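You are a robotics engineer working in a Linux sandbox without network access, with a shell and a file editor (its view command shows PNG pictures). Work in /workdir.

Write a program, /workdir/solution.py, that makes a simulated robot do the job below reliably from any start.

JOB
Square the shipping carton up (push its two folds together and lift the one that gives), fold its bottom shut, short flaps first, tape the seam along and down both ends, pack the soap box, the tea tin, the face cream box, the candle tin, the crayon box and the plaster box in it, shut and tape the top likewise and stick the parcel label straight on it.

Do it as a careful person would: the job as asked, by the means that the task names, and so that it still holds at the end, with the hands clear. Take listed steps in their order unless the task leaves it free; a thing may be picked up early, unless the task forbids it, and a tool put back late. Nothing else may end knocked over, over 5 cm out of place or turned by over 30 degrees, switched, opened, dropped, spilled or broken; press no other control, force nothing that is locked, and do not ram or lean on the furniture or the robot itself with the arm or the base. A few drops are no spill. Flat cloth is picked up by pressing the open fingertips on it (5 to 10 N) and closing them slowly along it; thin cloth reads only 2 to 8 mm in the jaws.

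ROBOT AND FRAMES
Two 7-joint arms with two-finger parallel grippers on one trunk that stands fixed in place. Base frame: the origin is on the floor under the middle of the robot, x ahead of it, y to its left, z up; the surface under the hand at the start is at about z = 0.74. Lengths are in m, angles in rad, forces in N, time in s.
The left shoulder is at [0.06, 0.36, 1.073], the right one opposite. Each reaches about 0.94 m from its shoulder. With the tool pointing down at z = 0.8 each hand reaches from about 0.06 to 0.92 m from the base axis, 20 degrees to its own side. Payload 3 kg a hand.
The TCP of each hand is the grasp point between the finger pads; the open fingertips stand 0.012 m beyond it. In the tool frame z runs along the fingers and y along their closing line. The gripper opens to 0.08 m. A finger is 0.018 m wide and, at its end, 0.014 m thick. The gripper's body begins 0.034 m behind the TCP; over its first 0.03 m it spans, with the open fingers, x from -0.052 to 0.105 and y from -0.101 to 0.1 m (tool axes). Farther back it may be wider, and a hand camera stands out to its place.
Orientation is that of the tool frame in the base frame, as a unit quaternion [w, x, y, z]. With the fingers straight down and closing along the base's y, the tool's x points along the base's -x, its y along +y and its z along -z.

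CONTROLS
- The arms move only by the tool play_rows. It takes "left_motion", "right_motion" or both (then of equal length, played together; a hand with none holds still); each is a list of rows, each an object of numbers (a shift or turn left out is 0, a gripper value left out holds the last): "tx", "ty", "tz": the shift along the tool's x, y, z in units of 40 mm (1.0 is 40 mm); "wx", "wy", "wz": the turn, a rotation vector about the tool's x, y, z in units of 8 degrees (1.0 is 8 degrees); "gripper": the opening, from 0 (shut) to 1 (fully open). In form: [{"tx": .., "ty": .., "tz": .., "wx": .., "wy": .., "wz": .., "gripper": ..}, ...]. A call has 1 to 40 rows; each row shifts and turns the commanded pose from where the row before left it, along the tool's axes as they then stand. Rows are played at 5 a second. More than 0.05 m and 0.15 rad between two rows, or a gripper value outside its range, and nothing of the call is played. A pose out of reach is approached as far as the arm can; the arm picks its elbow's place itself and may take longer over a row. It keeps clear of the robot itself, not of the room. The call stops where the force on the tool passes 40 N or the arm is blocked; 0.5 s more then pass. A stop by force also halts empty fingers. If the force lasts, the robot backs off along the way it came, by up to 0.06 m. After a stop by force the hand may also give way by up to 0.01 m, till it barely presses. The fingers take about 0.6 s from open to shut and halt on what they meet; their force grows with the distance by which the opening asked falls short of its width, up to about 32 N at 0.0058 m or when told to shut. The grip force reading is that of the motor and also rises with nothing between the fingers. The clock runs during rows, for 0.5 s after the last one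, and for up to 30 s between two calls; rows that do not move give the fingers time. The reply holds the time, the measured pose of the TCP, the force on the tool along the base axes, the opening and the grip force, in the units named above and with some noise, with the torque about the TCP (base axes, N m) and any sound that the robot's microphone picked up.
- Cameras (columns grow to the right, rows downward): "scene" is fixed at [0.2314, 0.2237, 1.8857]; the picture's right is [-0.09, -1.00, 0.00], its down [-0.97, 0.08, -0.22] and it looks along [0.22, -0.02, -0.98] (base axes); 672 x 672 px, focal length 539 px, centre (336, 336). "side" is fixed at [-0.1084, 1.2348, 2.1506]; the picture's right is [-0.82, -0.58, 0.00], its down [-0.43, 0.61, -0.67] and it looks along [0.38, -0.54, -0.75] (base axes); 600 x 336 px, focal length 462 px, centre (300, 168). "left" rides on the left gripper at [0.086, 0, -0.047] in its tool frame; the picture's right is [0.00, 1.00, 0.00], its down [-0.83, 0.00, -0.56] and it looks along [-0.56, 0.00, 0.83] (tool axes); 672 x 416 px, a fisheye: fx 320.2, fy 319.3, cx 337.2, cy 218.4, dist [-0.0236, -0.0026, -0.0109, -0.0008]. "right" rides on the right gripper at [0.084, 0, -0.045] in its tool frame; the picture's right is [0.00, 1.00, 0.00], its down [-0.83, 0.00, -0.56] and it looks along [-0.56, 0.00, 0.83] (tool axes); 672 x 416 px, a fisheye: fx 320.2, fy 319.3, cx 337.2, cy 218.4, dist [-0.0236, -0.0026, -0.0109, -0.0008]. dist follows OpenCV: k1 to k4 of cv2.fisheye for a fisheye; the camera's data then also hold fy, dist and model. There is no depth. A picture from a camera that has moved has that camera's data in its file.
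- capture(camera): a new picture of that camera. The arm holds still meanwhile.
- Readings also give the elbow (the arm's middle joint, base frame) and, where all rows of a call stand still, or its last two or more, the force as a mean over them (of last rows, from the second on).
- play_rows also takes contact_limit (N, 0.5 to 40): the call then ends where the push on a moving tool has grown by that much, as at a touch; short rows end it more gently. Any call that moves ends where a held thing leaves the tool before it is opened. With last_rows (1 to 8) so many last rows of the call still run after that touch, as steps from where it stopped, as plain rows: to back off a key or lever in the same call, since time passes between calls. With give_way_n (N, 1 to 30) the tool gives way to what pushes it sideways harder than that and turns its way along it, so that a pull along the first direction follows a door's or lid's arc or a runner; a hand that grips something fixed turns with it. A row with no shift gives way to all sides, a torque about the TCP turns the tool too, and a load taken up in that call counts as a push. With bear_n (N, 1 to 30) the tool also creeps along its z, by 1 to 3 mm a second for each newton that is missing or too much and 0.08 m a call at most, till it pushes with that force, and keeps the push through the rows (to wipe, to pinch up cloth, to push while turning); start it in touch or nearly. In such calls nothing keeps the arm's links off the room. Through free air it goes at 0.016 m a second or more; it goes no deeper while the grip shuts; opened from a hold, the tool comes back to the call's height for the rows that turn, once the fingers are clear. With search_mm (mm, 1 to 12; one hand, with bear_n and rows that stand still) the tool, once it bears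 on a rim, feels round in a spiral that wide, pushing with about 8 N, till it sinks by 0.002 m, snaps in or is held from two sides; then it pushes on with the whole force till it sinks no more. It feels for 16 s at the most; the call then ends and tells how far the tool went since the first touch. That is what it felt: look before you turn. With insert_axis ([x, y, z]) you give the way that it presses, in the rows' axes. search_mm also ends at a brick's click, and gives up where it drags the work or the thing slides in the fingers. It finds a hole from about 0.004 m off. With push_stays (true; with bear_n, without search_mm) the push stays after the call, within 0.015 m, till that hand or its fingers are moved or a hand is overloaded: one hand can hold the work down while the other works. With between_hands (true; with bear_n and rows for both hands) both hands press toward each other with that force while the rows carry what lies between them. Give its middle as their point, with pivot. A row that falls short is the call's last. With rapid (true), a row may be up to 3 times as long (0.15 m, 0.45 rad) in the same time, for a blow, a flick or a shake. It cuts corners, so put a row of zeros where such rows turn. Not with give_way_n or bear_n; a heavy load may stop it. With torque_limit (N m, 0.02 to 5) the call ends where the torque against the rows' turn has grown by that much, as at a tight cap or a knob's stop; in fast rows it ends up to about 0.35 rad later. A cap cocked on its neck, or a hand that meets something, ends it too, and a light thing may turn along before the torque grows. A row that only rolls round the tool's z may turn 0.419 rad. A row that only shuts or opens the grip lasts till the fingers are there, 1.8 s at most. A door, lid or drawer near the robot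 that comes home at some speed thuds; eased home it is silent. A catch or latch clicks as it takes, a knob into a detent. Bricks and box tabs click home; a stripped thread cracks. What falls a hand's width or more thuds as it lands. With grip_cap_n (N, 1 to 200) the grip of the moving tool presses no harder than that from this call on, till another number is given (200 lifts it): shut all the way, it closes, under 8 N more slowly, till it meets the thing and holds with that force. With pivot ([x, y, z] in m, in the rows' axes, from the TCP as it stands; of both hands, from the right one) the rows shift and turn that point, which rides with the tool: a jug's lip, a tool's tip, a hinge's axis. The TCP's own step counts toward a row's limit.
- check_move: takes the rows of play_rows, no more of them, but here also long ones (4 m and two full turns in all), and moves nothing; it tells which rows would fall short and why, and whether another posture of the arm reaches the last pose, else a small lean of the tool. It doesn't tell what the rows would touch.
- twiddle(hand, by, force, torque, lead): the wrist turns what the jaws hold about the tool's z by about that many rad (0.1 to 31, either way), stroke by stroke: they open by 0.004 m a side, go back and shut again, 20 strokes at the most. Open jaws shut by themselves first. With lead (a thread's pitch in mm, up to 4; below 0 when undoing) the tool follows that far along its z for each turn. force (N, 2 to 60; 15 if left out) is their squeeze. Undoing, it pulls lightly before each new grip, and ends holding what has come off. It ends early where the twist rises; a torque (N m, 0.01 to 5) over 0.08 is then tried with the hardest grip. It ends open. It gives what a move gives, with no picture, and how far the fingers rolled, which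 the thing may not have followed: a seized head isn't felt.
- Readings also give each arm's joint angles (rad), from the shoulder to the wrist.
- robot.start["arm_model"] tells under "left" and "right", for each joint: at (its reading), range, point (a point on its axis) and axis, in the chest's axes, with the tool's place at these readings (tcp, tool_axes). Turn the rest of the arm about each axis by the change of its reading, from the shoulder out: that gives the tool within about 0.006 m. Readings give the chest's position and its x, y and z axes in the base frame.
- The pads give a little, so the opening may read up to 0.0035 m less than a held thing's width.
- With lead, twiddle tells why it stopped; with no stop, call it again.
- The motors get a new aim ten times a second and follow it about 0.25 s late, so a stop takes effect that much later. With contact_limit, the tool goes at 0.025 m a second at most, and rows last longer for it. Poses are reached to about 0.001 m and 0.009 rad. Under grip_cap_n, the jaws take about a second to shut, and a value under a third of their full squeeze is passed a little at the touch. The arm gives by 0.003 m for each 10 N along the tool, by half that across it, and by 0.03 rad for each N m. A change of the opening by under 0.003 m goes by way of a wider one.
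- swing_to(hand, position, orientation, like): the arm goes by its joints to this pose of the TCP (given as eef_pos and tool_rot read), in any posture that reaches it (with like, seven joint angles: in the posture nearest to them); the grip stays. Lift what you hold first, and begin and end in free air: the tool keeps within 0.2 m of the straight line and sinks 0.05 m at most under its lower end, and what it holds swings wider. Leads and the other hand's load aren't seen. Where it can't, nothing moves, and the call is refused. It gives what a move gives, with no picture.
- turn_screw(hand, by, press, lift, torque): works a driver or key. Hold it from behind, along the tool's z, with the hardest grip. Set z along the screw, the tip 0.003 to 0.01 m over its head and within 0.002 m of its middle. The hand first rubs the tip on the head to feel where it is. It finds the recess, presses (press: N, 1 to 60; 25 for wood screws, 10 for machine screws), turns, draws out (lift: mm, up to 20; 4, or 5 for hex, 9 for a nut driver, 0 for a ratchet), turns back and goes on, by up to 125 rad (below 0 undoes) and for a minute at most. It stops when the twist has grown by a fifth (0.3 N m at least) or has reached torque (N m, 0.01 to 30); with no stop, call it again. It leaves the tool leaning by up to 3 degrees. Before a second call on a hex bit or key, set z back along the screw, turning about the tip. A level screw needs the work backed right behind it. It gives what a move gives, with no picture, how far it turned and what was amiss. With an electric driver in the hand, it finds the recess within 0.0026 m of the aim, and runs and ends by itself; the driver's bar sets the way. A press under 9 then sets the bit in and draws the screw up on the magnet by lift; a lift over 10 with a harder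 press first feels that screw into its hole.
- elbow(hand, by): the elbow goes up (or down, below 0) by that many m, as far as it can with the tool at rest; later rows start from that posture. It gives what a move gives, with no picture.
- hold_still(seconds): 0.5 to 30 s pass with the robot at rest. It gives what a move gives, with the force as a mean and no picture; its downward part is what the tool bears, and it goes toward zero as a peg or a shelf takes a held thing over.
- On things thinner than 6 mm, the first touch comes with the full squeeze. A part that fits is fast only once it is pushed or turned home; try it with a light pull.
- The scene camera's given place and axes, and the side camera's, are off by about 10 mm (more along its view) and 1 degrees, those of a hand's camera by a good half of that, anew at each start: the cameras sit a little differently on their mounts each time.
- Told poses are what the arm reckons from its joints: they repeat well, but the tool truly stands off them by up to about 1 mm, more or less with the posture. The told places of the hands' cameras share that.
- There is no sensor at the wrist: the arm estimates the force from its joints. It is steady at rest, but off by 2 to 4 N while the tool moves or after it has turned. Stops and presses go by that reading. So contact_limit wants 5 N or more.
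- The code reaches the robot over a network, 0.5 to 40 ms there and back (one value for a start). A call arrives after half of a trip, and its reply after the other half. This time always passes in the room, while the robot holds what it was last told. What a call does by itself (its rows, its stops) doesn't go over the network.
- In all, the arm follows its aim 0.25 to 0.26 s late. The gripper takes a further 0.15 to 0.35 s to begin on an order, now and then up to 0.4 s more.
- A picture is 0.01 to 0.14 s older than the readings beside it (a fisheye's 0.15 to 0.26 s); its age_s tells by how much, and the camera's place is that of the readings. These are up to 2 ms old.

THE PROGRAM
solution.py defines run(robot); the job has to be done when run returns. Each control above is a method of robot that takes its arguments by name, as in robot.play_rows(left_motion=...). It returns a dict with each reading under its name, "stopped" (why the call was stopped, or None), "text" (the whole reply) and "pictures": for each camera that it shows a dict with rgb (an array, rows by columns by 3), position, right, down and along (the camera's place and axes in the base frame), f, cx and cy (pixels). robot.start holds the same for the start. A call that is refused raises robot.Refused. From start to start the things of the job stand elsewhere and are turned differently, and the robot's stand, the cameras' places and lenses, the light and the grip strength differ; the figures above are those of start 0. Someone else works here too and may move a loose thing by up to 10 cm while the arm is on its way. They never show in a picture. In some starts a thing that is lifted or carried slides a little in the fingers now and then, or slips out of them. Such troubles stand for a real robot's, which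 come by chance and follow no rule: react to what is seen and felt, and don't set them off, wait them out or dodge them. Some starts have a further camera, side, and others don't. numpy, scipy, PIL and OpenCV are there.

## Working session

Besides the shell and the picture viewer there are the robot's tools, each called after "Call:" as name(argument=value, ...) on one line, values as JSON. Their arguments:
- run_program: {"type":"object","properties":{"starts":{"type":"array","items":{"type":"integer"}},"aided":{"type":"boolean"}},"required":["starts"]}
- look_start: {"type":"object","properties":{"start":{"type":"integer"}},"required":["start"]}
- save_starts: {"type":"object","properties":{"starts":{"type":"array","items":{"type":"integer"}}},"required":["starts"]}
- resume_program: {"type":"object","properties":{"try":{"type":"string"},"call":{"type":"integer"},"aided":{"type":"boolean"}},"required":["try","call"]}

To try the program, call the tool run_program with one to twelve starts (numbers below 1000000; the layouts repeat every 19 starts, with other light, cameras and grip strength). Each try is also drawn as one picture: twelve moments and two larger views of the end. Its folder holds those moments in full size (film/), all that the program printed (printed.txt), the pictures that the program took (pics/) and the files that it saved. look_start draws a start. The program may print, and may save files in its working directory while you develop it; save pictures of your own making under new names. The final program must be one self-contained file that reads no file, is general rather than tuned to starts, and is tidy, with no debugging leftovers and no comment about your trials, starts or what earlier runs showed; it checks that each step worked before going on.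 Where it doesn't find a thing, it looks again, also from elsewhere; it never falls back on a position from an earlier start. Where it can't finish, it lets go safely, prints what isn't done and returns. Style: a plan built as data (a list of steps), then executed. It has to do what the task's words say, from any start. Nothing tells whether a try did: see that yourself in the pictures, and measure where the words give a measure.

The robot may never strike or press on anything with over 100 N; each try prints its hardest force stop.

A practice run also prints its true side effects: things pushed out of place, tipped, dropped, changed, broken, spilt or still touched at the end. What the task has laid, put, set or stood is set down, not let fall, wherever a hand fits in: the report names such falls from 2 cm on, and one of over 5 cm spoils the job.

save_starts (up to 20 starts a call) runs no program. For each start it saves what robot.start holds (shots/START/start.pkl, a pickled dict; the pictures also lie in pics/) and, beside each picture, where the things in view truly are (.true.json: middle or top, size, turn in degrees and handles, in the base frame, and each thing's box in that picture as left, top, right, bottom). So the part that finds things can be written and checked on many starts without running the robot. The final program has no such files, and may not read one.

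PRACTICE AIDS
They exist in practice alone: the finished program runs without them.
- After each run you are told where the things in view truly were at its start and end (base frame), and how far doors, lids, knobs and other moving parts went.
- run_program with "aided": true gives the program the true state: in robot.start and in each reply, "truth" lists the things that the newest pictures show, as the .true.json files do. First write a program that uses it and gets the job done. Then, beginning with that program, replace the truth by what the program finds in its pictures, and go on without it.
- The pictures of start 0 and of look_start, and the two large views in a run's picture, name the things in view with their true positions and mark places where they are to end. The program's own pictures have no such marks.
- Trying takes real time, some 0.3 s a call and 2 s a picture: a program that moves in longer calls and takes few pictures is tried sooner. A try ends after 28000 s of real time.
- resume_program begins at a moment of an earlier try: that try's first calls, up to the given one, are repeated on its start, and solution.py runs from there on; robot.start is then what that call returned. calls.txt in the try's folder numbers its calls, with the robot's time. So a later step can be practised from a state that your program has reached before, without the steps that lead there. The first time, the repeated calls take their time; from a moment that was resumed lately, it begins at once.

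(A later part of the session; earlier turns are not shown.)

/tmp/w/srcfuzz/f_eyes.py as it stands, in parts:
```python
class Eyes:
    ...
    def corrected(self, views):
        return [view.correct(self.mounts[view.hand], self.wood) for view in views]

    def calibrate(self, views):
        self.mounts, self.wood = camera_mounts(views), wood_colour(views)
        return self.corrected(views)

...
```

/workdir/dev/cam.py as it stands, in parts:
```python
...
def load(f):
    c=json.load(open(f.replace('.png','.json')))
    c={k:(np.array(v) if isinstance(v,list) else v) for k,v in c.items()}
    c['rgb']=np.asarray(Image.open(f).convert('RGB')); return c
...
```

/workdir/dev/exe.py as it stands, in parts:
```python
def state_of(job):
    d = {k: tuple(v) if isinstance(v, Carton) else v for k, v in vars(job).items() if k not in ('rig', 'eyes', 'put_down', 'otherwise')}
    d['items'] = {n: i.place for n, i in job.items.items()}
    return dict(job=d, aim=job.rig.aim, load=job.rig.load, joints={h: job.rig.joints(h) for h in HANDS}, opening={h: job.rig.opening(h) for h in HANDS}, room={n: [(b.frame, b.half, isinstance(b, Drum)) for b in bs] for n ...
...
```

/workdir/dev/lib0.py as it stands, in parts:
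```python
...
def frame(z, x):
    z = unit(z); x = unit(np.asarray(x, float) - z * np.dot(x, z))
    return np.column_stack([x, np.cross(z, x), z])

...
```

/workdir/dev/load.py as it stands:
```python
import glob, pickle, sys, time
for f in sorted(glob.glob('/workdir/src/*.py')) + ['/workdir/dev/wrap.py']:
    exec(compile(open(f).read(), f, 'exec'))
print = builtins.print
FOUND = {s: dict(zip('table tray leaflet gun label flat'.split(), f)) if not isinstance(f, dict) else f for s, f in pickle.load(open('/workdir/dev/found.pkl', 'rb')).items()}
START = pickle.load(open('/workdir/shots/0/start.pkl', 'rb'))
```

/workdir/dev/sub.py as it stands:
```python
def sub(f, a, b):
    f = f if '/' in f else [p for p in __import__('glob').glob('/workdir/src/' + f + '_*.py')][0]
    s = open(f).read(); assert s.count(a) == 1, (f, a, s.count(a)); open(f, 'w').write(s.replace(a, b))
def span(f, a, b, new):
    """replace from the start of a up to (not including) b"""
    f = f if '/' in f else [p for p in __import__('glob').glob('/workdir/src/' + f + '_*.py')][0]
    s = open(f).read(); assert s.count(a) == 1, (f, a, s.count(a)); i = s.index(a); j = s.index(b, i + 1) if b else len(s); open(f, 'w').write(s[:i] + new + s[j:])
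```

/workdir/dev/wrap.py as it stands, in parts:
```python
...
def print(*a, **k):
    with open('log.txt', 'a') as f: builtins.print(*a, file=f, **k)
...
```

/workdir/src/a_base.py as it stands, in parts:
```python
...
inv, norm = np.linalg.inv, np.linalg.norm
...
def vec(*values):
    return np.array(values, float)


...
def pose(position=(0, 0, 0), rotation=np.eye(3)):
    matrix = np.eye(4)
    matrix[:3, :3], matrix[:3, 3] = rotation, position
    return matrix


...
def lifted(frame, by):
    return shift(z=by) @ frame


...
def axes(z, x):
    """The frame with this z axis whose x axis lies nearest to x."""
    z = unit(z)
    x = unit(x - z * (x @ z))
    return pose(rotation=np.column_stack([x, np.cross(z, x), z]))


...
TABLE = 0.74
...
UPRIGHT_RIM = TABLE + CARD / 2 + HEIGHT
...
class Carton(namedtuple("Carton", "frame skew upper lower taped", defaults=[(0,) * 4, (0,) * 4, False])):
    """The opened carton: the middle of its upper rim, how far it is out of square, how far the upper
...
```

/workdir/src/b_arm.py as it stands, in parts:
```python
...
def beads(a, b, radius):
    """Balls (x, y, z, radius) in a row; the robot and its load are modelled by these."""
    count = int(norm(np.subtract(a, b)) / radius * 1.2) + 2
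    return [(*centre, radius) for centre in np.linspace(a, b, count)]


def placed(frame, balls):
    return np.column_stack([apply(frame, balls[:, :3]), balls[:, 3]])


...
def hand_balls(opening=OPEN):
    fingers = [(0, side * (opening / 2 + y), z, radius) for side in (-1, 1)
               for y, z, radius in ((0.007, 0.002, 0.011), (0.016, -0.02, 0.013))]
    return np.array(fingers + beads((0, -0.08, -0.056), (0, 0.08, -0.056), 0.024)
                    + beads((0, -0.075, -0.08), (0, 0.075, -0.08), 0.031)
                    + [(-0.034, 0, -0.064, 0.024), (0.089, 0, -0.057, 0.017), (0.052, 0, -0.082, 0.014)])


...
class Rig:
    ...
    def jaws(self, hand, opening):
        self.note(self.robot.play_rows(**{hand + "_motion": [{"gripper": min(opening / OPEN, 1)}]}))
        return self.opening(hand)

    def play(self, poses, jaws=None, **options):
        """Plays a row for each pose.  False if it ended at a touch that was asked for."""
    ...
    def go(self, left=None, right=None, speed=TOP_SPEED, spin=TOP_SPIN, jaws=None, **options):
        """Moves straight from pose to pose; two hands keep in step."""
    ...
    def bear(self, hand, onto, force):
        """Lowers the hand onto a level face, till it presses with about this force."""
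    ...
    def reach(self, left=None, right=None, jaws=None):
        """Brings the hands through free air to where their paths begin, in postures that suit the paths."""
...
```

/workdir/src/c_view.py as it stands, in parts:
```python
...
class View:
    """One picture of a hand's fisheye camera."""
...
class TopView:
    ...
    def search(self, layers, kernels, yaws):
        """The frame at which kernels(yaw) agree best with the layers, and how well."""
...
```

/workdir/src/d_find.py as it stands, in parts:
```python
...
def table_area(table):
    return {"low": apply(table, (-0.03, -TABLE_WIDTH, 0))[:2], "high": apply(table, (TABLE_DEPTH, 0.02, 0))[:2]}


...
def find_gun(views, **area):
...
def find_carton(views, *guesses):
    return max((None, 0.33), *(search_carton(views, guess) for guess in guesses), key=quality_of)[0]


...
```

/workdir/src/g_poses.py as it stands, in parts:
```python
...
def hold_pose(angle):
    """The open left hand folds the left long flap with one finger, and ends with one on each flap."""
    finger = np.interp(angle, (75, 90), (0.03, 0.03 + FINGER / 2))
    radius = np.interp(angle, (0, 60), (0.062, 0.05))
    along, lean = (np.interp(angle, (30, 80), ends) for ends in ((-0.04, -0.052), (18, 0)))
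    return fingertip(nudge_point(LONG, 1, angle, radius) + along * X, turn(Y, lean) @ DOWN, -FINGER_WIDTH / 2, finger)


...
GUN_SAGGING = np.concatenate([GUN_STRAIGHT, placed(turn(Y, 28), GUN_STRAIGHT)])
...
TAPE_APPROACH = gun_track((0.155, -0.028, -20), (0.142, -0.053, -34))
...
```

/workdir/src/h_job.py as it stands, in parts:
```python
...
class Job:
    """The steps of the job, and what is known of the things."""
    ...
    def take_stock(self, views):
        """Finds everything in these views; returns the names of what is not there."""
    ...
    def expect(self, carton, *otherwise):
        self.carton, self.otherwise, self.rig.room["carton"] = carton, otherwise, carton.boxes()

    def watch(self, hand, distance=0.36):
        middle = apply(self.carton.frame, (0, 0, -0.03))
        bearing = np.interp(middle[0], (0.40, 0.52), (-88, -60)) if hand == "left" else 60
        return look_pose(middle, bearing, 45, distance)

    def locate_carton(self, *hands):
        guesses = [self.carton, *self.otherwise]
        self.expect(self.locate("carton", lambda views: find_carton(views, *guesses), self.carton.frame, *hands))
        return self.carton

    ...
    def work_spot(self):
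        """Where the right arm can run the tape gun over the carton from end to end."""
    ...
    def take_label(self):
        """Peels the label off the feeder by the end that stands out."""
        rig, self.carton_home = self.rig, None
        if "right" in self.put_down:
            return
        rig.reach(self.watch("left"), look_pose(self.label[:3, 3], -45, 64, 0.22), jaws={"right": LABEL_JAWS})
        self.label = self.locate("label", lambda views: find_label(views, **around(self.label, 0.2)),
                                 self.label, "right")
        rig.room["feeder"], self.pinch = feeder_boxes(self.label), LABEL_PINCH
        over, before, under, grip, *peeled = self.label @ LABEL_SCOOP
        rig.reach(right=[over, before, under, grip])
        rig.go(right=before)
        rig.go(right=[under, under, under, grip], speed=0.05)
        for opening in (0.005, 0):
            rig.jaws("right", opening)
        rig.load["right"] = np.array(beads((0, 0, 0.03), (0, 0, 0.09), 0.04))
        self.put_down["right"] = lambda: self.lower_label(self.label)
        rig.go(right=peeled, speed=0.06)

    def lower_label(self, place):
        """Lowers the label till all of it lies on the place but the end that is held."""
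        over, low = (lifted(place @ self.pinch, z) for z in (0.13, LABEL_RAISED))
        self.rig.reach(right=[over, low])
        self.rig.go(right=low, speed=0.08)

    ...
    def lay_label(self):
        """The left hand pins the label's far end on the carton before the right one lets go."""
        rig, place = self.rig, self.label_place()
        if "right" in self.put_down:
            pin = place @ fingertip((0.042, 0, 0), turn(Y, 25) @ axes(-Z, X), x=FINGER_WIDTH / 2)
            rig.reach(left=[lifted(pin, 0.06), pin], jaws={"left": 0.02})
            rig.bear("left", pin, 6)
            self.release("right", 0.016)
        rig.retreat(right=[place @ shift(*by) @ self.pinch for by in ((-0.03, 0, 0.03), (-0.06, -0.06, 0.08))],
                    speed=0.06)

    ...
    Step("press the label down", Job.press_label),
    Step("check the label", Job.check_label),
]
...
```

```bash
cd /workdir; for d in runs/072_start60 runs/072_start56 runs/071_start60 runs/063_start41; do echo $d; awk '/^== 30 /{p=1} /^== 32 /{p=0} p' $d/log.txt | tail -n +4 | head -16 | cut -c1-170; done
```

```text
runs/072_start60
  #476 play10 t=755.8 R(0.705,-0.107,1.005) F(6,-4,-2) o21.9 M0.3 |  
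  #477 play1 t=756.5 R(0.706,-0.101,1.006) F(6,-4,-0) o21.9 M0.2 |  
  #478 play10 t=759.1 R(0.845,0.003,0.937) F(6,-5,-2) o21.9 M0.0 |  
  #479 play28 t=765.2 R(0.716,0.019,1.059) F(6,-4,-0) o21.9 M0.3 |  heard: rip, snap, rip, snap, rip, rip, rip 
== 31 tape the top's seam and near end (call 479, cpu 111, 13:53)
  #480 play1 t=765.9 R(0.715,0.019,1.059) F(6,-4,-1) o21.9 M0.3 |  
  #481 play2 t=766.8 R(0.716,0.019,1.056) F(1,-1,2) o21.9 M0.3 |  
  #482 play1 t=767.7 R(0.716,0.019,1.056) F(0,1,7) o21.9 M0.3 |  
  #483 play3 t=768.8 R(0.698,0.021,1.056) F(2,0,2) o21.9 M0.3 |  heard: rip 
  #484 play5 t=770.3 R(0.700,0.021,1.022) F(1,2,2) o21.9 M0.6 |  heard: rip 
  #485 play2 t=771.4 L(0.506,0.036,0.879) F(-1,-2,-2) o60.0 |  
  #486 play12 t=774.5 L(0.576,0.093,0.892) F(-3,1,4) o80.0 |  
  #487 play2 t=776.1 L(0.577,0.094,0.867) F(-1,2,4) o80.0 |  
  #488 play2 t=777.0 L(0.577,0.094,0.861) F(-1,0,-1) o80.0 |  
  #489 play2 t=778.0 L(0.577,0.094,0.859) F(-0,-0,8) o79.8 |  
  #490 play2 t=778.9 L(0.577,0.094,0.859) F(-4,1,19) o79.8 |  
runs/072_start56
  #480 play10 t=775.5 R(0.561,0.067,1.007) F(-1,-1,-3) o21.8 M0.3 |  
  #481 play1 t=776.3 R(0.559,0.072,1.006) F(-2,-2,-4) o21.8 M0.2 |  
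  #482 play10 t=778.9 R(0.657,0.216,0.938) F(-2,0,-4) o21.8 M0.2 |  
  #483 play28 t=785.0 R(0.529,0.189,1.060) F(-2,0,-3) o21.8 M0.3 |  heard: rip, rip, rip 
== 31 tape the top's seam and near end (call 483, cpu 127, 13:53)
  #484 play1 t=785.8 R(0.529,0.189,1.060) F(-2,0,-4) o21.8 M0.3 |  
  #485 play2 t=786.7 R(0.530,0.189,1.054) F(1,-1,-4) o21.8 M0.1 |  
  #486 play2 t=787.6 R(0.529,0.188,1.052) F(-0,-1,-4) o21.8 M0.2 |  
  #487 play2 t=788.5 R(0.529,0.188,1.049) F(-0,-0,-4) o21.8 M0.1 |  
  #488 play2 t=789.4 R(0.530,0.189,1.048) F(-1,0,5) o21.8 M0.1 |  
  #489 play3 t=790.5 R(0.512,0.185,1.049) F(-1,2,1) o21.8 M0.1 |  heard: rip 
  #490 play5 t=792.0 R(0.512,0.185,1.016) F(2,1,2) o21.8 M0.4 |  heard: rip 
  #491 play2 t=793.0 L(0.325,0.131,0.880) F(2,1,0) o59.7 |  
  #492 play12 t=795.9 L(0.370,0.212,0.893) F(0,0,-3) o79.6 |  heard: rip, rip 
  #493 play2 t=796.8 L(0.370,0.212,0.867) F(-0,2,-3) o79.6 |  heard: rip 
  #494 play2 t=797.7 L(0.370,0.212,0.861) F(1,-1,1) o79.6 |  
runs/071_start60
  #399 play10 t=765.3 R(0.705,-0.109,1.006) F(5,-5,1) o21.9 M0.2 |  
  #400 play1 t=766.2 R(0.706,-0.103,1.006) F(6,-6,-2) o21.9 M0.3 |  
  #401 play10 t=769.1 R(0.847,-0.002,0.938) F(5,-5,-2) o21.9 M-0.0 |  
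  #402 play28 t=775.5 R(0.717,0.016,1.060) F(7,-6,-2) o21.9 M0.3 |  heard: rip, rip, rip 
== 31 tape the top's seam and near end (call 402, cpu 139, 13:11)
  #403 play1 t=776.4 R(0.717,0.017,1.060) F(6,-6,-1) o21.9 M0.3 |  
  #404 play2 t=777.5 R(0.717,0.017,1.054) F(1,1,-4) o21.9 M-0.0 |  
  #405 play2 t=778.7 R(0.718,0.017,1.053) F(0,0,4) o21.9 M0.2 |  
  #406 play1 t=779.6 R(0.718,0.017,1.053) F(2,0,4) o21.9 M0.3 |  
  #407 play1 t=780.5 R(0.718,0.017,1.053) F(0,1,8) o21.9 M0.4 |  
  #408 play3 t=781.9 R(0.700,0.019,1.053) F(1,1,3) o21.9 M0.2 |  
  #409 play5 t=784.2 R(0.701,0.018,1.020) F(-1,-0,2) o21.9 M0.5 |  heard: rip, rip 
  #410 play2 t=785.3 L(0.508,0.034,0.878) F(-1,2,-2) o60.0 |  heard: rip 
  #411 play12 t=788.5 L(0.582,0.093,0.892) F(-3,5,5) o80.0 |  heard: rip 
  #412 play2 t=789.6 L(0.582,0.093,0.865) F(-4,5,5) o80.0 |  
  #413 play2 t=790.7 L(0.582,0.093,0.860) F(0,1,3) o80.0 |  
runs/063_start41
  #452 play1 t=738.5 R(0.715,0.030,1.054) F(-4,0,6) o21.8 M-0.1 |  
  #453 play6 t=740.2 R(0.699,0.031,1.020) F(-3,-1,5) o21.8 M0.2 |  heard: rip 
  #454 play2 t=741.1 L(0.506,0.043,0.878) F(-2,-2,-4) o59.6 |  
  #455 play19 t=745.6 L(0.575,0.103,0.893) F(-1,-0,-1) o79.7 |  
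  #456 play2 t=746.5 L(0.575,0.103,0.867) F(1,-2,-0) o79.7 |  
  #457 play2 t=747.4 L(0.575,0.104,0.861) F(0,-0,-1) o79.7 |  
  #458 play2 t=748.3 L(0.575,0.104,0.860) F(-1,1,8) o79.7 |  
  #459 play2 t=749.2 L(0.575,0.104,0.860) F(-4,1,19) o79.7 |  
  #460 play20 t=753.7 R(0.322,0.074,1.012) F(-2,3,-2) o21.8 M0.0 |  heard: rip, rip, rip 
  #461 play15 t=757.2 R(0.292,0.079,0.929) F(-10,2,-3) o25.9 M0.9 | bluet@r=35,7,-15,5,-16 heard: rip, snap, rip 
  #462 play8 t=759.4 R(0.352,0.071,0.980) F(-10,0,-2) o25.9 M0.8 |  heard: snap 
  #463 play5 t=761.0 R(0.361,0.070,1.080) F(-4,3,-4) o22.3 M-0.1 | bluet@r=34,1,-16,16,-14 
  #464 play3 t=762.1 L(0.582,0.164,0.943) F(1,-1,-4) o79.7 | C=576,121,792,-7,90 teati=657,62,768,90,0 
== 31 put the tape gun back (call 464, cpu 109, 08:26)
  #465 play19 t=766.7 R(0.610,-0.325,0.865) F(0,-1,-3) o21.8 M0.3 | bluet@r=31,-0,-20,18,-5 
  #466 play3 t=771.5 R(0.610,-0.325,0.757) F(-0,0,0) o21.8 M-0.3 | bluet@r=34,0,-16,18,-13 
```

```bash
cd /workdir; awk '$1>=424 && $1<=540 {printf "%s:%s(%.1f) ", $1, substr($4,1,1), $2-p} {p=$2}' runs/078_start1010/calls.txt; echo; echo; awk '$1>=105 && $1<=150 {printf "%s:%s(%.1f) ", $1, substr($4,1,1), $2-p} {p=$2}' runs/078_start1010/calls.txt; echo; cat dev/data.py; python3 - <<'P'
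import re,glob
# force rise after the far half, relative to the free readings
for f in sorted(glob.glob('/workdir/runs/07[0-7]*/log.txt')+glob.glob('/workdir/runs/069*/log.txt')):
    L=open(f).read().split('\n')
    for i,l in enumerate(L):
        if l.startswith('==') and 'seam and near' in l:
            out=[]
            for m in L[i+1:i+14]:
                if ' L(' in m: break
                g=re.search(r'play(\d+) .*R\(.*?,.*?,(.*?)\) F\(.*?,.*?,(.*?)\) o(\S+) M(\S+)',m)
                if g: out.append(f"{g[2][2:]}:{g[3]}")
            print(f[14:-8],l[3:5],' '.join(out))
P
```

```text
424:p(2.5) 425:h(1.0) 426:c(0.0) 427:p(3.1) 428:h(1.0) 429:c(0.0) 430:p(1.7) 431:p(1.1) 432:p(1.8) 433:p(0.7) 434:p(1.1) 435:p(0.8) 436:p(2.6) 437:p(1.9) 438:p(1.9) 439:p(10.0) 440:p(2.5) 441:p(0.7) 442:p(2.5) 443:p(6.2) 444:p(0.7) 445:p(0.9) 446:p(1.1) 447:p(1.7) 448:p(0.9) 449:p(3.0) 450:p(0.9) 451:p(0.9) 452:p(0.9) 453:p(1.0) 454:p(5.0) 455:p(3.5) 456:p(2.2) 457:p(1.6) 458:p(1.1) 459:p(4.4) 460:p(4.8) 461:p(1.2) 462:p(0.9) 463:p(1.1) 464:h(1.0) 465:c(0.0) 466:p(2.7) 467:h(1.1) 468:c(0.0) 469:c(0.0) 470:p(5.8) 471:h(1.0) 472:c(0.0) 473:c(0.1) 474:p(1.3) 475:p(2.0) 476:p(3.0) 477:h(1.0) 478:c(0.0) 479:c(0.0) 480:p(5.7) 481:p(1.9) 482:p(0.7) 483:p(3.6) 484:s(2.0) 485:s(1.9) 486:p(0.7) 487:p(1.5) 488:p(0.8) 489:p(0.9) 490:p(0.9) 491:p(0.7) 492:p(1.1) 493:p(2.4) 494:h(1.0) 495:c(0.0) 496:p(3.2) 497:h(1.0) 498:c(0.0) 499:p(1.9) 500:p(2.5) 501:p(1.8) 502:p(1.2) 503:p(10.1) 504:p(2.5) 505:p(0.9) 506:p(2.7) 507:p(6.2) 508:p(0.7) 509:p(0.9) 510:p(0.7) 511:p(1.3) 512:p(1.5) 513:p(1.0) 514:p(2.9) 515:p(0.9) 516:p(0.9) 517:p(1.0) 518:p(0.9) 519:p(0.7) 520:p(5.2) 521:p(3.5) 522:p(2.1) 523:p(1.5) 524:p(1.3) 525:p(4.4) 526:p(4.8) 527:p(1.2) 528:p(1.1) 529:p(1.1) 530:h(1.0) 531:c(0.0) 532:p(2.7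) 533:h(1.1) 534:c(0.0) 535:c(0.0) 536:p(5.4) 537:h(1.0) 538:c(0.0) 539:c(0.1) 540:p(3.9) 

105:p(1.0) 106:p(1.1) 107:p(1.5) 108:p(2.5) 109:p(1.6) 110:p(1.3) 111:p(3.9) 112:p(2.8) 113:p(0.7) 114:p(2.7) 115:p(6.1) 116:p(0.8) 117:p(0.9) 118:p(1.1) 119:p(1.5) 120:p(1.1) 121:p(2.7) 122:p(0.9) 123:p(1.0) 124:p(0.9) 125:p(0.9) 126:p(5.8) 127:p(3.5) 128:p(2.1) 129:p(1.7) 130:p(1.1) 131:p(5.6) 132:p(4.8) 133:p(1.2) 134:p(0.9) 135:p(1.1) 136:h(1.0) 137:c(0.0) 138:p(2.8) 139:h(1.0) 140:c(0.0) 141:c(0.0) 142:p(5.7) 143:h(1.0) 144:c(0.0) 145:c(0.0) 146:p(4.3) 147:p(0.9) 148:p(1.4) 149:p(3.7) 150:p(1.5) 
"""recorded views with truth"""
exec(open('/workdir/dev/load.py').read())
import json, os
from PIL import Image
exec(open('/workdir/dev/aid.py').read().split('def record(')[0]); exec('def true_fallen(' + open('/workdir/dev/aid.py').read().split('def true_fallen(')[1].split('\n#END')[0])
def shots(pattern, kind=None):
    for d in sorted(glob.glob('/workdir/runs/' + pattern)):
        if not os.path.exists(d + '/shots.pkl'): continue
        pics = [p for p in sorted(glob.glob(d + '/pics/*.png'), key=lambda p: int(os.path.basename(p).split('_')[0])) if '/000_' not in p]
        S = pickle.load(open(d + '/shots.pkl', 'rb'))
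        ok = lambda o: all(v[1] + o <= len(pics) and v[0] in pics[v[1] - 1 + o] and norm(json.load(open(pics[v[1] - 1 + o][:-3] + 'json'))['position'] - v[2][:3, 3]) < .025 for s in S for v in s['views'])
        off = next((o for o in (0, 1, 2) if ok(o)), None)
        if off is None: continue
        for k, s in enumerate(S):
            if kind and s['kind'] != kind: continue
            s['name'] = f"{os.path.basename(d).replace('start', '')}:{k} step {s['step']}"; s['files'] = [pics[v[1] - 1 + off] for v in s['views']]
            yield s
def views_of(s):
    out = []
    for (hand, n, frame, balls), f in zip(s['views'], s['files']):
        assert hand in f
        p = json.load(open(f[:-3] + 'json')); p['rgb'] = np.asarray(Image.open(f).convert('RGB'))
        v = View(p, hand, balls); v.rgb = p['rgb']; out.append(v.correct(inv(v.frame) @ frame, s['wood']))
    return out
def draw(view, *sets, gamma=.7, scale=1):
    im = np.ascontiguousarray(np.uint8(255 * (view.rgb / 255) ** gamma)); im = cv2.resize(im, None, fx=scale, fy=scale, interpolation=cv2.INTER_CUBIC)
    for (pieces, solids), col in zip(sets, ((0, 255, 0), (255, 0, 0), (0, 0, 255))):
        for p in view.pixels(pieces.mean(1)[view.sees(pieces.mean(1), solids)]): cv2.circle(im, tuple(np.int32(np.rint((p + .5) * scale - .5))), 0 if scale == 1 else 1, col, -1)
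    return im
def save(ims, cols=2, name='m'):
    ims = ims + [ims[0] * 0] * (-len(ims) % cols)
    Image.fromarray(np.vstack([np.hstack(ims[i:i + cols]) for i in range(0, len(ims), cols)])).save(f'/workdir/pics/{name}.png')
069_start55 10 142:-3 140:4 140:4 105:0
069_start55 30 061:-2 056:-1 056:4 056:-2 024:-5
069_start65 10 141:-5 138:2 138:1 104:0
069_start65 30 058:-4 055:3 055:5 020:2
069_start66 10 142:-5 137:-2 137:2 137:4 104:3
069_start66 30 058:-6 052:-2 052:1 052:5 018:2
069_start67 10 142:-7 136:-4 136:-1 135:2 101:1
069_start67 30 058:-8 053:-2 053:-1 053:5 018:2
070_start54 11 141:-7 138:4 138:6 103:2
070_start54 31 061:-6 055:-4 052:-4 052:-0 052:2 052:-0 019:-1
070_start55 11 148:2 147:11 148:4 112:0
070_start68 11 142:-9 137:2 137:7 103:4
070_start68 31 058:-6 053:-3 053:2 053:2 019:4
070_start69 11 142:-2 137:2 137:3 137:5 137:4 103:0
070_start69 31 059:-1 054:-4 052:3 052:5 052:2 018:2
070_start70 11 141:-4 137:0 137:1 136:5 137:6 102:4
070_start70 31 059:-3 053:-5 050:-2 050:2 050:5 050:4 016:1
070_start71 11 142:-5 136:-1 136:1 136:4 135:3 102:0
070_start71 31 059:2 059:14 059:7 024:4
070_start72 11 142:-5 138:-0 139:3 138:2 105:-1
070_start72 31 058:-6 052:-3 052:-2 051:3 051:4 017:3
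071_start55 11 142:-3 139:3 139:4 139:3 105:3
071_start55 31 060:-4 058:6 058:4 025:1
071_start58 11 142:-6 139:6 139:5 105:2
071_start58 31 060:-5 054:-1 054:2 054:3 021:-1
071_start59 11 140:-4 139:6 139:7 104:7
071_start59 31 058:-4 053:1 053:1 053:4 052:5 018:3
071_start60 11 141:-2 139:4 139:4 139:6 139:3 105:2
071_start60 31 060:-1 054:-4 053:4 053:4 053:8 053:3 020:2
071_start64 11 142:-5 137:0 137:1 137:1 103:1
071_start64 31 061:-3 055:-4 052:-6 051:5 051:1 019:1
071_start67 11 142:-4 137:1 137:5 137:6 102:3
071_start67 31 058:-4 052:-5 051:1 051:4 051:6 017:2
072_start56 11 142:-4 137:-6 136:3 136:3 103:2
072_start56 31 060:-4 054:-4 052:-4 049:-4 048:5 049:1 016:2
072_start57 11 141:-3 137:2 137:4 137:5 103:0
072_start57 31 059:-3 053:-5 052:2 052:2 052:5 052:4 018:2
072_start59 11 143:-1 142:10 142:4 107:4
072_start59 31 060:-4 054:-2 054:3 054:1 021:0
072_start60 11 141:-2 137:1 137:5 137:2 103:2
072_start60 31 059:-1 056:2 056:7 056:2 022:2
072_start63 11 142:-2 136:-2 136:2 136:7 136:6 102:3
072_start63 31 060:-1 053:-4 050:-3 050:5 050:3 017:1
076_start71 11 141:-4 137:-0 137:2 136:2 103:1
```

```bash
cd /workdir; cat src/f_eyes.py; sed -n 1,60p src/c_view.py; cat dev/load.py; cat runs/078_start1010/pics/470_right.json | tr -d ' \n' | cut -c1-600; grep -n "GIVE\|JOLT" src/b_arm.py | head -3; sed -n 170,200p src/d_find.py
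```

```text
class Eyes:
    """Takes pictures with the hands' cameras."""

    def __init__(self, rig):
        self.rig, self.mounts, self.wood = rig, None, None

    def take(self, hands=HANDS):
        rig = self.rig
        rig.wait()
        balls = np.concatenate([rig.arms[h].balls(rig.joints(h), hand_balls(rig.opening(h)))[0] for h in HANDS])
        return [View(rig.robot.capture(camera=hand)["pictures"][hand], hand, balls) for hand in hands]

    def corrected(self, views):
        return [view.correct(self.mounts[view.hand], self.wood) for view in views]

    def calibrate(self, views):
        self.mounts, self.wood = camera_mounts(views), wood_colour(views)
        return self.corrected(views)

    def snap(self, *hands):
        return self.corrected(self.take(hands or HANDS))


# ---------------------------------------------------------------------------- sight

# Colours as log(red / green) and log(blue / green), less the same for the table's wood.
COLOURS = {"wood": (0, 0), "grey": (-0.23, 0.37), "yellow": (-0.05, -0.62), "green": (-0.9, -0.03),
           "pink": (0.15, 0.48), "purple": (0.1, 0.95), "orange": (0.3, -0.5), "blue": (-0.7, 0.75)}


class View:
    """One picture of a hand's fisheye camera."""

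    def __init__(self, picture, hand, robot_balls):
        self.hand, self.lens = hand, picture
        self.told = self.frame = pose(picture["position"]) @ axes(vec(*picture["along"]), vec(*picture["right"]))
        self.centre, self.focal = vec(picture["cx"], picture["cy"]), vec(picture["f"], picture["fy"])
        self.light = np.log(picture["rgb"].astype("f4") + 8)
        rows, columns = self.light.shape[:2]
        pixels = np.stack(np.meshgrid(np.arange(2, columns, 4), np.arange(2, rows, 4)), -1)
        rays, clear = self.rays(pixels), norm(pixels - self.centre, axis=-1) < 330
        for ball in robot_balls:
            way = ball[:3] - self.eye
            if norm(way) > ball[3] + 0.02:
                clear &= rays @ way < math.sqrt(way @ way - ball[3] ** 2)
        clear[[0, -1]] = False
        self.clear = cv2.resize(clear.astype("f4"), (columns, rows), interpolation=cv2.INTER_NEAREST)
        smooth = cv2.GaussianBlur(self.light, (0, 0), 0.9)
        self.slopes = [cv2.Sobel(smooth, -1, 1 - k, k) / 8 for k in (0, 1)]
        self.masks = {}

    @property
    def eye(self):
        return self.frame[:3, 3]

    def correct(self, mount, wood):
        """Allows for how the camera sits on its mount, and sorts the pixels by colour."""
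        self.frame = self.told @ mount
        light = cv2.GaussianBlur(self.light, (0, 0), 0.8) - wood
        tint, shade = light[..., ::2] - light[..., 1:2], light.mean(-1)
        nearest = np.argmin([((tint - colour) ** 2).sum(-1) for colour in COLOURS.values()], axis=0)
        self.masks = masks = {name: nearest == k for k, name in enumerate(COLOURS)}
        shade -= np.median(shade[(self.clear > 0) & (masks["wood"] | (masks["wood"].mean() < 0.03))])
        masks["white"], masks["dark"] = masks["grey"] & (shade > 0.15), masks["grey"] & (shade <= 0.15)
        return self

    def colour(self, name, pixels):
        return sample(np.float32(self.masks[name]), pixels)

    def bent(self, angle):
        return 1 + sum(k * angle ** (2 * n + 2) for n, k in enumerate(self.lens["dist"]))

    def pixels(self, points):
        local = (points - self.eye) @ self.frame[:3, :3]
        aside = norm(local[..., :2], axis=-1, keepdims=True) + 1e-12
        angle = np.minimum(np.arctan2(aside, local[..., 2:]), 1.4)
        return self.centre + self.focal * local[..., :2] / aside * angle * self.bent(angle)

    def rays(self, pixels):
        aside = (pixels - self.centre) / self.focal + 1e-9
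        angle = seen = norm(aside, axis=-1, keepdims=True)
import glob, pickle, sys, time
for f in sorted(glob.glob('/workdir/src/*.py')) + ['/workdir/dev/wrap.py']:
    exec(compile(open(f).read(), f, 'exec'))
print = builtins.print
FOUND = {s: dict(zip('table tray leaflet gun label flat'.split(), f)) if not isinstance(f, dict) else f for s, f in pickle.load(open('/workdir/dev/found.pkl', 'rb')).items()}
START = pickle.load(open('/workdir/shots/0/start.pkl', 'rb'))
{"position":[0.53,-0.2313,1.0701],"right":[-0.9727,0.232,-0.005],"down":[0.1249,0.5415,0.8314],"along":[0.1956,0.8081,-0.5557],"f":320.2,"cx":337.2,"cy":218.4,"fy":319.3,"dist":[-0.0236,-0.0026,-0.0109,-0.0008],"model":"fisheye","age_s":0.237}
9:GIVE = 0.00035  # how far an arm yields to each newton
10:JOLT = 35  # a touch of so many newtons ends a move that is meant to press
283:        self.go(**{hand: lifted(onto, -0.002)}, speed=0.015, contact_limit=JOLT)

    def model(*values):
        return carton_edges(moved(*values), step), moved(*values).boxes()

    values, quality = fit(views, model, (0, 0, 0, carton.skew)[:len(spans)], spans, rounds)
    return moved(*values), quality


def fit_flaps(views, carton):
    """The angle of each upper flap at which most of its outline shows."""
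    upper = list(carton.upper)

    def support(k, angle):
        bent = carton._replace(upper=upper[:k] + [angle] + upper[k + 1:])
        pieces = flap_edges(list(bent.panels())[3 * k + 1], 0.008, False, angle < 88 or not carton.taped)
        edges = np.concatenate([view.along(pieces[view.sees(pieces.mean(1), bent.boxes())]) for view in views])
        return (edges.sum() + 4) / (len(edges) + 20) - min(abs(angle - carton.upper[k]) / 200, 0.17)

    for k in (2, 3, 0, 1):
        if k < 2 and min(upper[2:]) > 70:
            return carton._replace(upper=(90,) * 4)
        upper[k] = max(range(-90, 91, 2), key=lambda angle: support(k, angle))
    return carton._replace(upper=upper, taped=False)


def search_carton(views, guess):
    """The carton within 0.12 m of the guess, and how well it fits."""
    offsets = itertools.product(sweep(-0.1, 0.1, 0.05), repeat=2)
    rough = [fit_carton(views, guess._replace(frame=shift(*by) @ guess.frame), (0.03, 0.03, 12), 0.025, (1,))
             for by in offsets]
    carton, _ = max((fit_carton(views, start, (0.012, 0.012, 4, 8), 0.012, (1, 0.4))
```

```bash
cd /workdir; cat > dev/mkstate.py <<'P'
"""mkstate run step call [carton pics..]: a state for resuming a run that has no states.pkl"""
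exec(open('/workdir/dev/load.py').read())
import json, os
from PIL import Image
def view(f):
    p = json.load(open(f[:-3] + 'json')); p['rgb'] = np.asarray(Image.open(f).convert('RGB')); hand = 'left' if 'left' in f else 'right'
    cam = pose(p['position']) @ axes(vec(*p['along']), vec(*p['right']))
    tool = cam @ inv(pose((.085, 0, -.046)) @ axes(vec(-.56, 0, .83), Y))
    return View(p, hand, placed(tool, hand_balls()))
def survey(run):
    pics = [p for p in sorted(glob.glob(f'/workdir/runs/{run}/pics/*.png')) if '/000_' not in p]
    class R: start = START
    job = Job(R); print(job.take_stock(job.eyes.calibrate([view(f) for f in pics[:10]]))); return job
def pics(job, run, *names): return job.eyes.corrected([view(glob.glob(f'/workdir/runs/{run}/pics/{n}_*.png')[0]) for n in names])
ANG = {}
exec(open('/workdir/dev/exe.py').read().split('def restore')[0])
P
python3 - <<'P'
exec(open('/workdir/dev/mkstate.py').read())
run='078_start1010'
job=survey(run)
job.carton_home=lifted(job.work_spot(), UPRIGHT_RIM-TABLE)
c=find_carton(pics(job,run,'470'),Carton(job.carton_home,0,(90,)*4,(90,)*4)); print(c.frame, c.skew,c.upper)
c2=find_carton(pics(job,run,'514','515'),c); print(c2.frame, c2.skew)
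job.expect(c); job.items={}; job.rig.room['items']=[]
job.gun=job.gun_home=find_gun(pics(job,run,'473'),**table_area(job.table))
job.rig.room['gun'],job.rig.load['right']=[],GUN_SAGGING
job.rig.aim={'right':c.frame@TAPE_APPROACH[-1],'left':lifted(c.frame@hold_pose(90),-.005)}
pickle.dump({30:(30,442,pickle.dumps(state_of(job)))},open(f'runs/{run}/states.pkl','wb'))
print(job.rig.aim, UPRIGHT_RIM)
P
```

```text
[]
[[ 0.9911  0.133   0.      0.5654]
 [-0.133   0.9911  0.      0.0307]
 [ 0.      0.      1.      0.8438]
 [ 0.      0.      0.      1.    ]] 0.833333333333333 (90, 90, 90, 90)
[[ 0.9913  0.1316  0.      0.5645]
 [-0.1316  0.9913  0.      0.0335]
 [ 0.      0.      1.      0.8438]
 [ 0.      0.      0.      1.    ]] -0.7800000000000005
{'right': array([[ 0.5542,  0.8217,  0.133 ,  0.8433],
       [-0.0744, -0.1102,  0.9911,  0.0085],
       [ 0.829 , -0.5592,  0.    ,  0.934 ],
       [ 0.    ,  0.    ,  0.    ,  1.    ]]), 'left': array([[-0.9911,  0.133 ,  0.    ,  0.5049],
       [ 0.133 ,  0.9911,  0.    ,  0.0385],
       [ 0.    ,  0.    , -1.    ,  0.8525],
       [ 0.    ,  0.    ,  0.    ,  1.    ]])} 0.84375
```

```bash
cd /workdir; python3 - <<'P'
exec(open('/workdir/dev/sub.py').read())
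sub('h','''        for opening in (0.005, 0):
            rig.jaws("right", opening)
        rig.load["right"] = np.array(beads((0, 0, 0.03), (0, 0, 0.09), 0.04))
        self.put_down["right"] = lambda: self.lower_label(self.label)
        rig.go(right=peeled, speed=0.06)
''','''        self.pinch_label()
        rig.go(right=peeled, speed=0.06)

    def pinch_label(self):
        for opening in (0.005, 0):
            self.rig.jaws("right", opening)
        self.rig.load["right"] = np.array(beads((0, 0, 0.03), (0, 0, 0.09), 0.04))
        self.put_down["right"] = lambda: self.lower_label(self.label)
''')
sub('h','''        rig = self.rig
        rig.reach(left=self.watch("left"))
        self.locate_carton("left")
''','''        rig = self.rig
        if "right" not in self.put_down:  # it was let go, but may have stuck to a finger
            self.pinch_label()
        rig.reach(left=self.watch("left"))
        self.locate_carton("left")
''')
sub('h','Job.check_label),','Job.check_label, back=3),')
sub('h','rig.bear("left", pin, 6)','rig.bear("left", pin, 14)')
P
for f in runs/07[0-7]*/log.txt; do echo -n "${f:5:11} "; awk '/^== 3 /{p=1} /^== 4 /{p=0} p' $f | grep -E "play(1[6-9]|2[0-9]) .*L\(.*R\(" | grep "o29\|o30" | grep -v ",0\.[89][0-9][0-9]) F(.*R(" | sed -e 's/\([^0-9]\)0\.\([0-9]\)/\1.\2/g; s/t=[0-9.]* //' | cut -c1-150; echo; done | grep -v '^$'; for d in 072_start56 072_start60 071_start59; do dev/lg $d 36 36 | cut -c1-150; done; dev/res "078_1010:30:33"
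```

```text
070_start54 
070_start55 
070_start56 
070_start68 
070_start69 
070_start70 
070_start71 
070_start72 
071_start55 
071_start56 
071_start57 
071_start58 
071_start59 
071_start60 
071_start63 
071_start64 
071_start67 
071_start68 
072_start56 
072_start57 
072_start59 
072_start60 
072_start63 
072_start68 
072_start71 
073_start68 
074_start68 
075_start68   #42 play27 L(.530,.417,.754) F(0,3,-1) o30.2 R(.533,.103,.894) F(-1,-2,0) o80.0 | lw=55 C=530,284,743,-90,0 STOP stopped in row 21 (right hand): the
076_start71 
077_start68   #42 play18 L(.531,.418,.756) F(0,12,6) o30.2 R(.532,.187,.930) F(-0,-5,18) o80.0 | lw=99 C=531,243,742,-90,0 
--- 072_start56
== 36 lay it on the carton (call 541,cpu 135,13:56)
 #542 play10 t=877.7 L(.436,.110,.922) F(-2,1,-1) o20.3 M-.3 | 
 #543 play4 t=879.0 L(.436,.111,.865) F(-0,-0,-2) o20.3 M-.0 | 
 #544 play2 t=879.9 L(.436,.111,.860) F(-0,0,2) o20.3 M-.1 | 
 #545 play1 t=881.0 R(.353,.093,.875) F(-0,-4,-2) o16.4 | parcel=399,101,857,-77,0 
 #546 play10 t=883.5 R(.309,.021,.939) F(-0,-5,-3) o16.4 | parcel=394,100,846,-77,0 
--- 072_start60
== 36 lay it on the carton (call 534,cpu 116,13:55)
 #535 play10 t=855.6 L(.599,-.016,.922) F(-1,0,-0) o20.5 M.1 | 
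 #536 play4 t=856.9 L(.600,-.017,.866) F(-2,1,1) o20.5 M-.2 | 
 #537 play2 t=857.8 L(.600,-.017,.860) F(-2,-2,-0) o20.5 M-.2 | 
 #538 play2 t=858.7 L(.600,-.017,.860) F(-1,1,3) o20.2 M.0 | 
 #539 play1 t=859.4 L(.600,-.017,.860) F(-2,1,7) o20.2 M.0 | 
 #540 play1 t=860.5 R(.514,-.008,.876) F(-2,-0,-3) o16.1 | parcel=563,-12,856,-97,0 
 #541 play10 t=863.1 R(.448,-.061,.939) F(-1,-0,-4) o16.1 | parcel=560,-12,845,-97,0 
--- 071_start59
== 36 lay it on the carton (call 529,cpu 165,13:18)
 #530 play10 t=1003.8 L(.569,-.024,.922) F(0,2,-0) o20.2 M.0 | 
 #531 play4 t=1005.2 L(.570,-.024,.866) F(0,2,0) o20.2 M-.1 | 
 #532 play2 t=1006.5 L(.570,-.024,.860) F(-0,0,1) o20.2 M-.1 | C=544,106,792,-4,90 facec=453,63,768,72,0 
 #533 play1 t=1007.4 L(.570,-.024,.860) F(-0,0,2) o20.2 M.0 | 
 #534 play1 t=1008.3 L(.570,-.025,.860) F(-2,1,9) o20.2 M.1 | 
 #535 play1 t=1010.1 R(.485,-.018,.875) F(2,1,-2) o16.3 | C=543,104,792,-4,90 candle=538,51,760,-63,0 crayon=448,-17,757,87,0 parcel=531,-23,857,-94,0
 #536 play10 t=1012.9 R(.420,-.072,.940) F(3,1,-2) o16.3 | parcel=527,-23,845,-94,0 
078_start1010 call 442
2759 solution.py
```

Call:
resume_program(try="078_start1010", call=442, aided=true)

```text
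start 1010: the program ran to its end; ended at 1175 s after 259 calls; force stops 0; side effects: none; picture: runs/079_start1010/film.png
truly, at the start (base frame, m): shipping carton middle [0.599, 0.059, 0.742], turned -82.0 degrees; soap box middle [0.561, 0.328, 0.758], turned 59.0 degrees; shipping carton inside top [0.555, 0.053, 0.828], turned -82.0 degrees; tea tin middle [0.617, 0.41, 0.765], turned 76.0 degrees; face cream box middle [0.674, 0.493, 0.765], turned 52.0 degrees; candle tin middle [0.632, 0.279, 0.761], turned 21.0 degrees; crayon box middle [0.688, 0.362, 0.754], turned 54.0 degrees; plaster box middle [0.745, 0.445, 0.757], turned 60.0 degrees; parcel label middle [0.691, -0.48, 0.815], turned -80.0 degrees; shipping carton back bottom flap middle [0.53, -0.123, 0.752], turned to 0.0 degrees (shut 90.0, open 0.0); shipping carton back wall middle [0.623, -0.109, 0.752], turned to 178.0 degrees (shut 90.0, open 0.0); shipping carton right bottom flap middle [0.539, -0.157, 0.745], turned to -0.0 degrees (shut 90.0, open 0.0); shipping carton right wall middle [0.628, -0.144, 0.745], turned to 2.0 degrees (shut 90.0, open 0.0); shipping carton back top flap middle [0.716, -0.096, 0.752], turned to 0.0 degrees (shut 90.0, open 0.0); blue tape gun middle [0.673, -0.297, 0.769], turned 11.0 degrees; shipping carton front bottom flap middle [0.506, 0.046, 0.742], turned to 0.0 degrees (shut 90.0, open 0.0)
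truly, at the end (base frame, m): shipping carton middle [0.576, 0.121, 0.792], turned -8.0 degrees; soap box middle [0.643, -0.017, 0.761], turned 81.0 degrees; shipping carton inside top [0.565, 0.035, 0.748], turned -8.0 degrees; tea tin middle [0.656, 0.063, 0.768], turned 93.0 degrees; face cream box middle [0.482, 0.087, 0.768], turned -22.0 degrees; candle tin middle [0.568, 0.071, 0.76], turned 118.0 degrees; crayon box middle [0.47, 0.006, 0.757], turned 85.0 degrees; plaster box middle [0.557, -0.005, 0.756], turned 82.0 degrees; parcel label middle [0.691, -0.48, 0.815], turned -80.0 degrees; shipping carton right top flap middle [0.643, 0.024, 0.839], turned to 89.7 degrees (shut 90.0, open 0.0); shipping carton right wall middle [0.686, 0.018, 0.792], turned to 89.4 degrees (shut 90.0, open 0.0); shipping carton front top flap middle [0.57, 0.078, 0.844], turned to 88.8 degrees (shut 90.0, open 0.0); shipping carton left top flap middle [0.487, 0.046, 0.839], turned to 89.7 degrees (shut 90.0, open 0.0); shipping carton back top flap middle [0.56, -0.008, 0.844], turned to 88.9 degrees (shut 90.0, open 0.0); shipping carton left wall middle [0.445, 0.051, 0.792], turned to 89.4 degrees (shut 90.0, open 0.0); shipping carton right bottom flap middle [0.643, 0.024, 0.745], turned to 89.8 degrees (shut 90.0, open 0.0)
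truly, parts that move: shipping carton back bottom flap turns from 90 (shut) to 0 (open) degrees: 0 at the start, -1.1 to 90.3 on the way, 90 at the end; shipping carton back wall turns from 90 (shut) to 0 (open) degrees: 178 at the start, 45 to 178 on the way, 90.6 at the end; shipping carton right bottom flap turns from 90 (shut) to 0 (open) degrees: -0 at the start, -0 to 128.8 on the way, 89.8 at the end; shipping carton right wall turns from 90 (shut) to 0 (open) degrees: 2 at the start, 2 to 135 on the way, 89.4 at the end; shipping carton back top flap turns from 90 (shut) to 0 (open) degrees: 0 at the start, -84.9 to 90.3 on the way, 88.9 at the end; shipping carton front bottom flap turns from 90 (shut) to 0 (open) degrees: 0 at the start, -2.1 to 90.3 on the way, 90 at the end; shipping carton left bottom flap turns from 90 (shut) to 0 (open) degrees: 0 at the start, 0 to 125.9 on the way, 89.8 at the end; shipping carton left wall turns from 90 (shut) to 0 (open) degrees: 2 at the start, 2 to 135 on the way, 89.4 at the end
trouble 33 #483 check_tape:2276 no tape is seen on the seam
trouble 30 #522 start_tape:2201>reach:518 stopped in row 11 (right hand): the held thing left the tool; the comm
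trouble 29 #531 take_gun:2156>see_gun:2050 the tape gun does not lie in its place
trouble 30 #600 start_tape:2211 the tape has not stuck to the carton
trouble 30 #621 start_tape:2211 the tape has not stuck to the carton
trouble 28 #629 see_seam:2027 the carton has slid out of the tape gun's reach
flaws [] left 0
```

```bash
cd /workdir; dev/lg 079 30 33 | head -42 | cut -c1-210; echo ...; grep -n "TAPE\|TROUBLE" runs/079*/log.txt
```

```text
--- 079_start1010
== 30 start the tape on the top's far end (call 442,cpu 1,16:17)
WAY right .15 swings 0
 #443 play8 t=727.0 R(.700,-.109,1.063) F(-4,-6,-12) o22.0 M.1 | C=576,117,792,-8,90 bluet@r=40,1,-13,17,-11 
 #445 play10 t=730.5 R(.701,-.102,1.008) F(-4,-5,-10) o22.0 M.1 | 
 #446 play1 t=731.4 R(.702,-.097,1.008) F(-4,-6,-11) o22.0 M.1 | 
 #447 play10 t=734.0 R(.843,.005,.941) F(-6,-8,-10) o22.0 M.1 | 
 #448 play28 t=740.2 R(.714,.023,1.062) F(-2,-8,-9) o22.0 M.2 | bluet@r=37,0,-13,17,-12 heard: rip,rip 
== 31 tape the top's seam and near end (call 448,cpu 6,16:18)
 #449 play1 t=740.9 R(.714,.023,1.062) F(-2,-8,-9) o22.0 M.2 | 
 #450 play2 t=741.8 R(.714,.023,1.056) F(-1,1,-3) o22.0 M.1 | 
 #451 play1 t=742.5 R(.714,.022,1.056) F(0,0,-4) o22.0 M.0 | 
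 #452 play1 t=743.2 R(.714,.023,1.055) F(0,0,-2) o22.0 M.1 | 
 #453 play3 t=744.4 R(.696,.025,1.056) F(-1,0,-4) o22.0 M.2 | 
 #454 play5 t=745.9 R(.699,.025,1.025) F(-1,1,-5) o22.0 M.1 | heard: snap 
 #455 play2 t=747.0 L(.504,.044,.879) F(0,-0,-3) o59.8 | btf=88 ftf=88 heard: rip 
 #456 play12 t=749.9 L(.575,.108,.887) F(-1,-1,1) o79.9 | 
 #459 play1 t=752.6 L(.575,.103,.890) F(-1,0,1) o79.9 | 
 #460 play2 t=753.6 L(.575,.102,.864) F(-1,1,3) o79.9 | 
 #461 play2 t=754.5 L(.575,.102,.861) F(-1,0,6) o79.9 | 
 #462 play2 t=755.4 L(.575,.102,.860) F(-4,1,17) o79.9 | 
 #463 play1 t=756.1 L(.575,.103,.860) F(-5,1,22) o79.9 | 
 #464 play22 t=761.8 R(.321,.079,1.018) F(1,2,-4) o22.0 M.2 | heard: rip,rip,rip 
 #465 play15 t=765.4 R(.291,.083,.932) F(-4,2,-3) o26.3 M.8 | bluet@r=34,7,-14,4,-13 heard: rip,snap,rip 
 #466 play8 t=767.5 R(.352,.074,.983) F(-4,0,-6) o26.3 M.7 | heard: snap 
 #467 play5 t=769.8 R(.360,.073,1.083) F(-0,2,-5) o24.5 M.2 | bluet@r=34,4,-14,10,-12 
 #468 play3 t=770.9 L(.583,.162,.940) F(1,-1,-2) o79.9 | C=575,119,792,-7,90 
== 32 put the tape gun back (call 468,cpu 6,16:19)
 #469 play19 t=775.4 R(.604,-.329,.867) F(4,6,-0) o22.7 M.5 | bluet@r=31,2,-20,17,0 
 #470 play3 t=780.3 R(.605,-.328,.759) F(0,-1,-1) o22.0 M-.2 | bluet@r=34,0,-13,17,-11 
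 #471 play1 t=781.4 R(.605,-.328,.759) F(-0,-1,-1) o45.0 | 
 #472 play2 t=782.5 R(.605,-.328,.829) F(1,-1,-2) o45.0 | 
 #473 play3 t=783.6 R(.636,-.323,.928) F(-0,0,-3) o45.0 | 
GUN (.572,-.336,12) err [1. 0.] 0
== 33 check the top's tape (call 475,cpu 7,16:20)
 #476 play7 t=787.3 L(.486,.169,1.053) F(0,-1,-3) o79.9 R(.484,-.108,1.056) F(3,1,0) o45.0 | 
CARTON (.565,.032,-7) sk 0 [90 90 90 90] moved [1. 1.] err [ 0. -0.] 0 1 90
 #480 play14 t=794.3 L(.716,.029,.963) F(1,-0,-1) o79.9 R(.395,-.011,1.006) F(0,1,2) o45.0 | 
TAPE ['seam'] 2232333333333344 999999990000 9878887878887877
TROUBLE check_tape:2276
Trouble in the step 'check the top's tape': no tape is seen on the seam
 #485 play1 t=796.8 R(.395,-.011,1.006) F(1,1,2) o54.7 | 
...
44:TAPE ['seam'] 2232333333333344 999999990000 9878887878887877
45:TROUBLE check_tape:2276
90:TROUBLE start_tape:2201>reach:518
102:TROUBLE take_gun:2156>see_gun:2050
162:TROUBLE start_tape:2211
187:TROUBLE start_tape:2211
197:TROUBLE see_seam:2027
273:TAPE [] 2223223333333343 999999999988 9888887779998877
```

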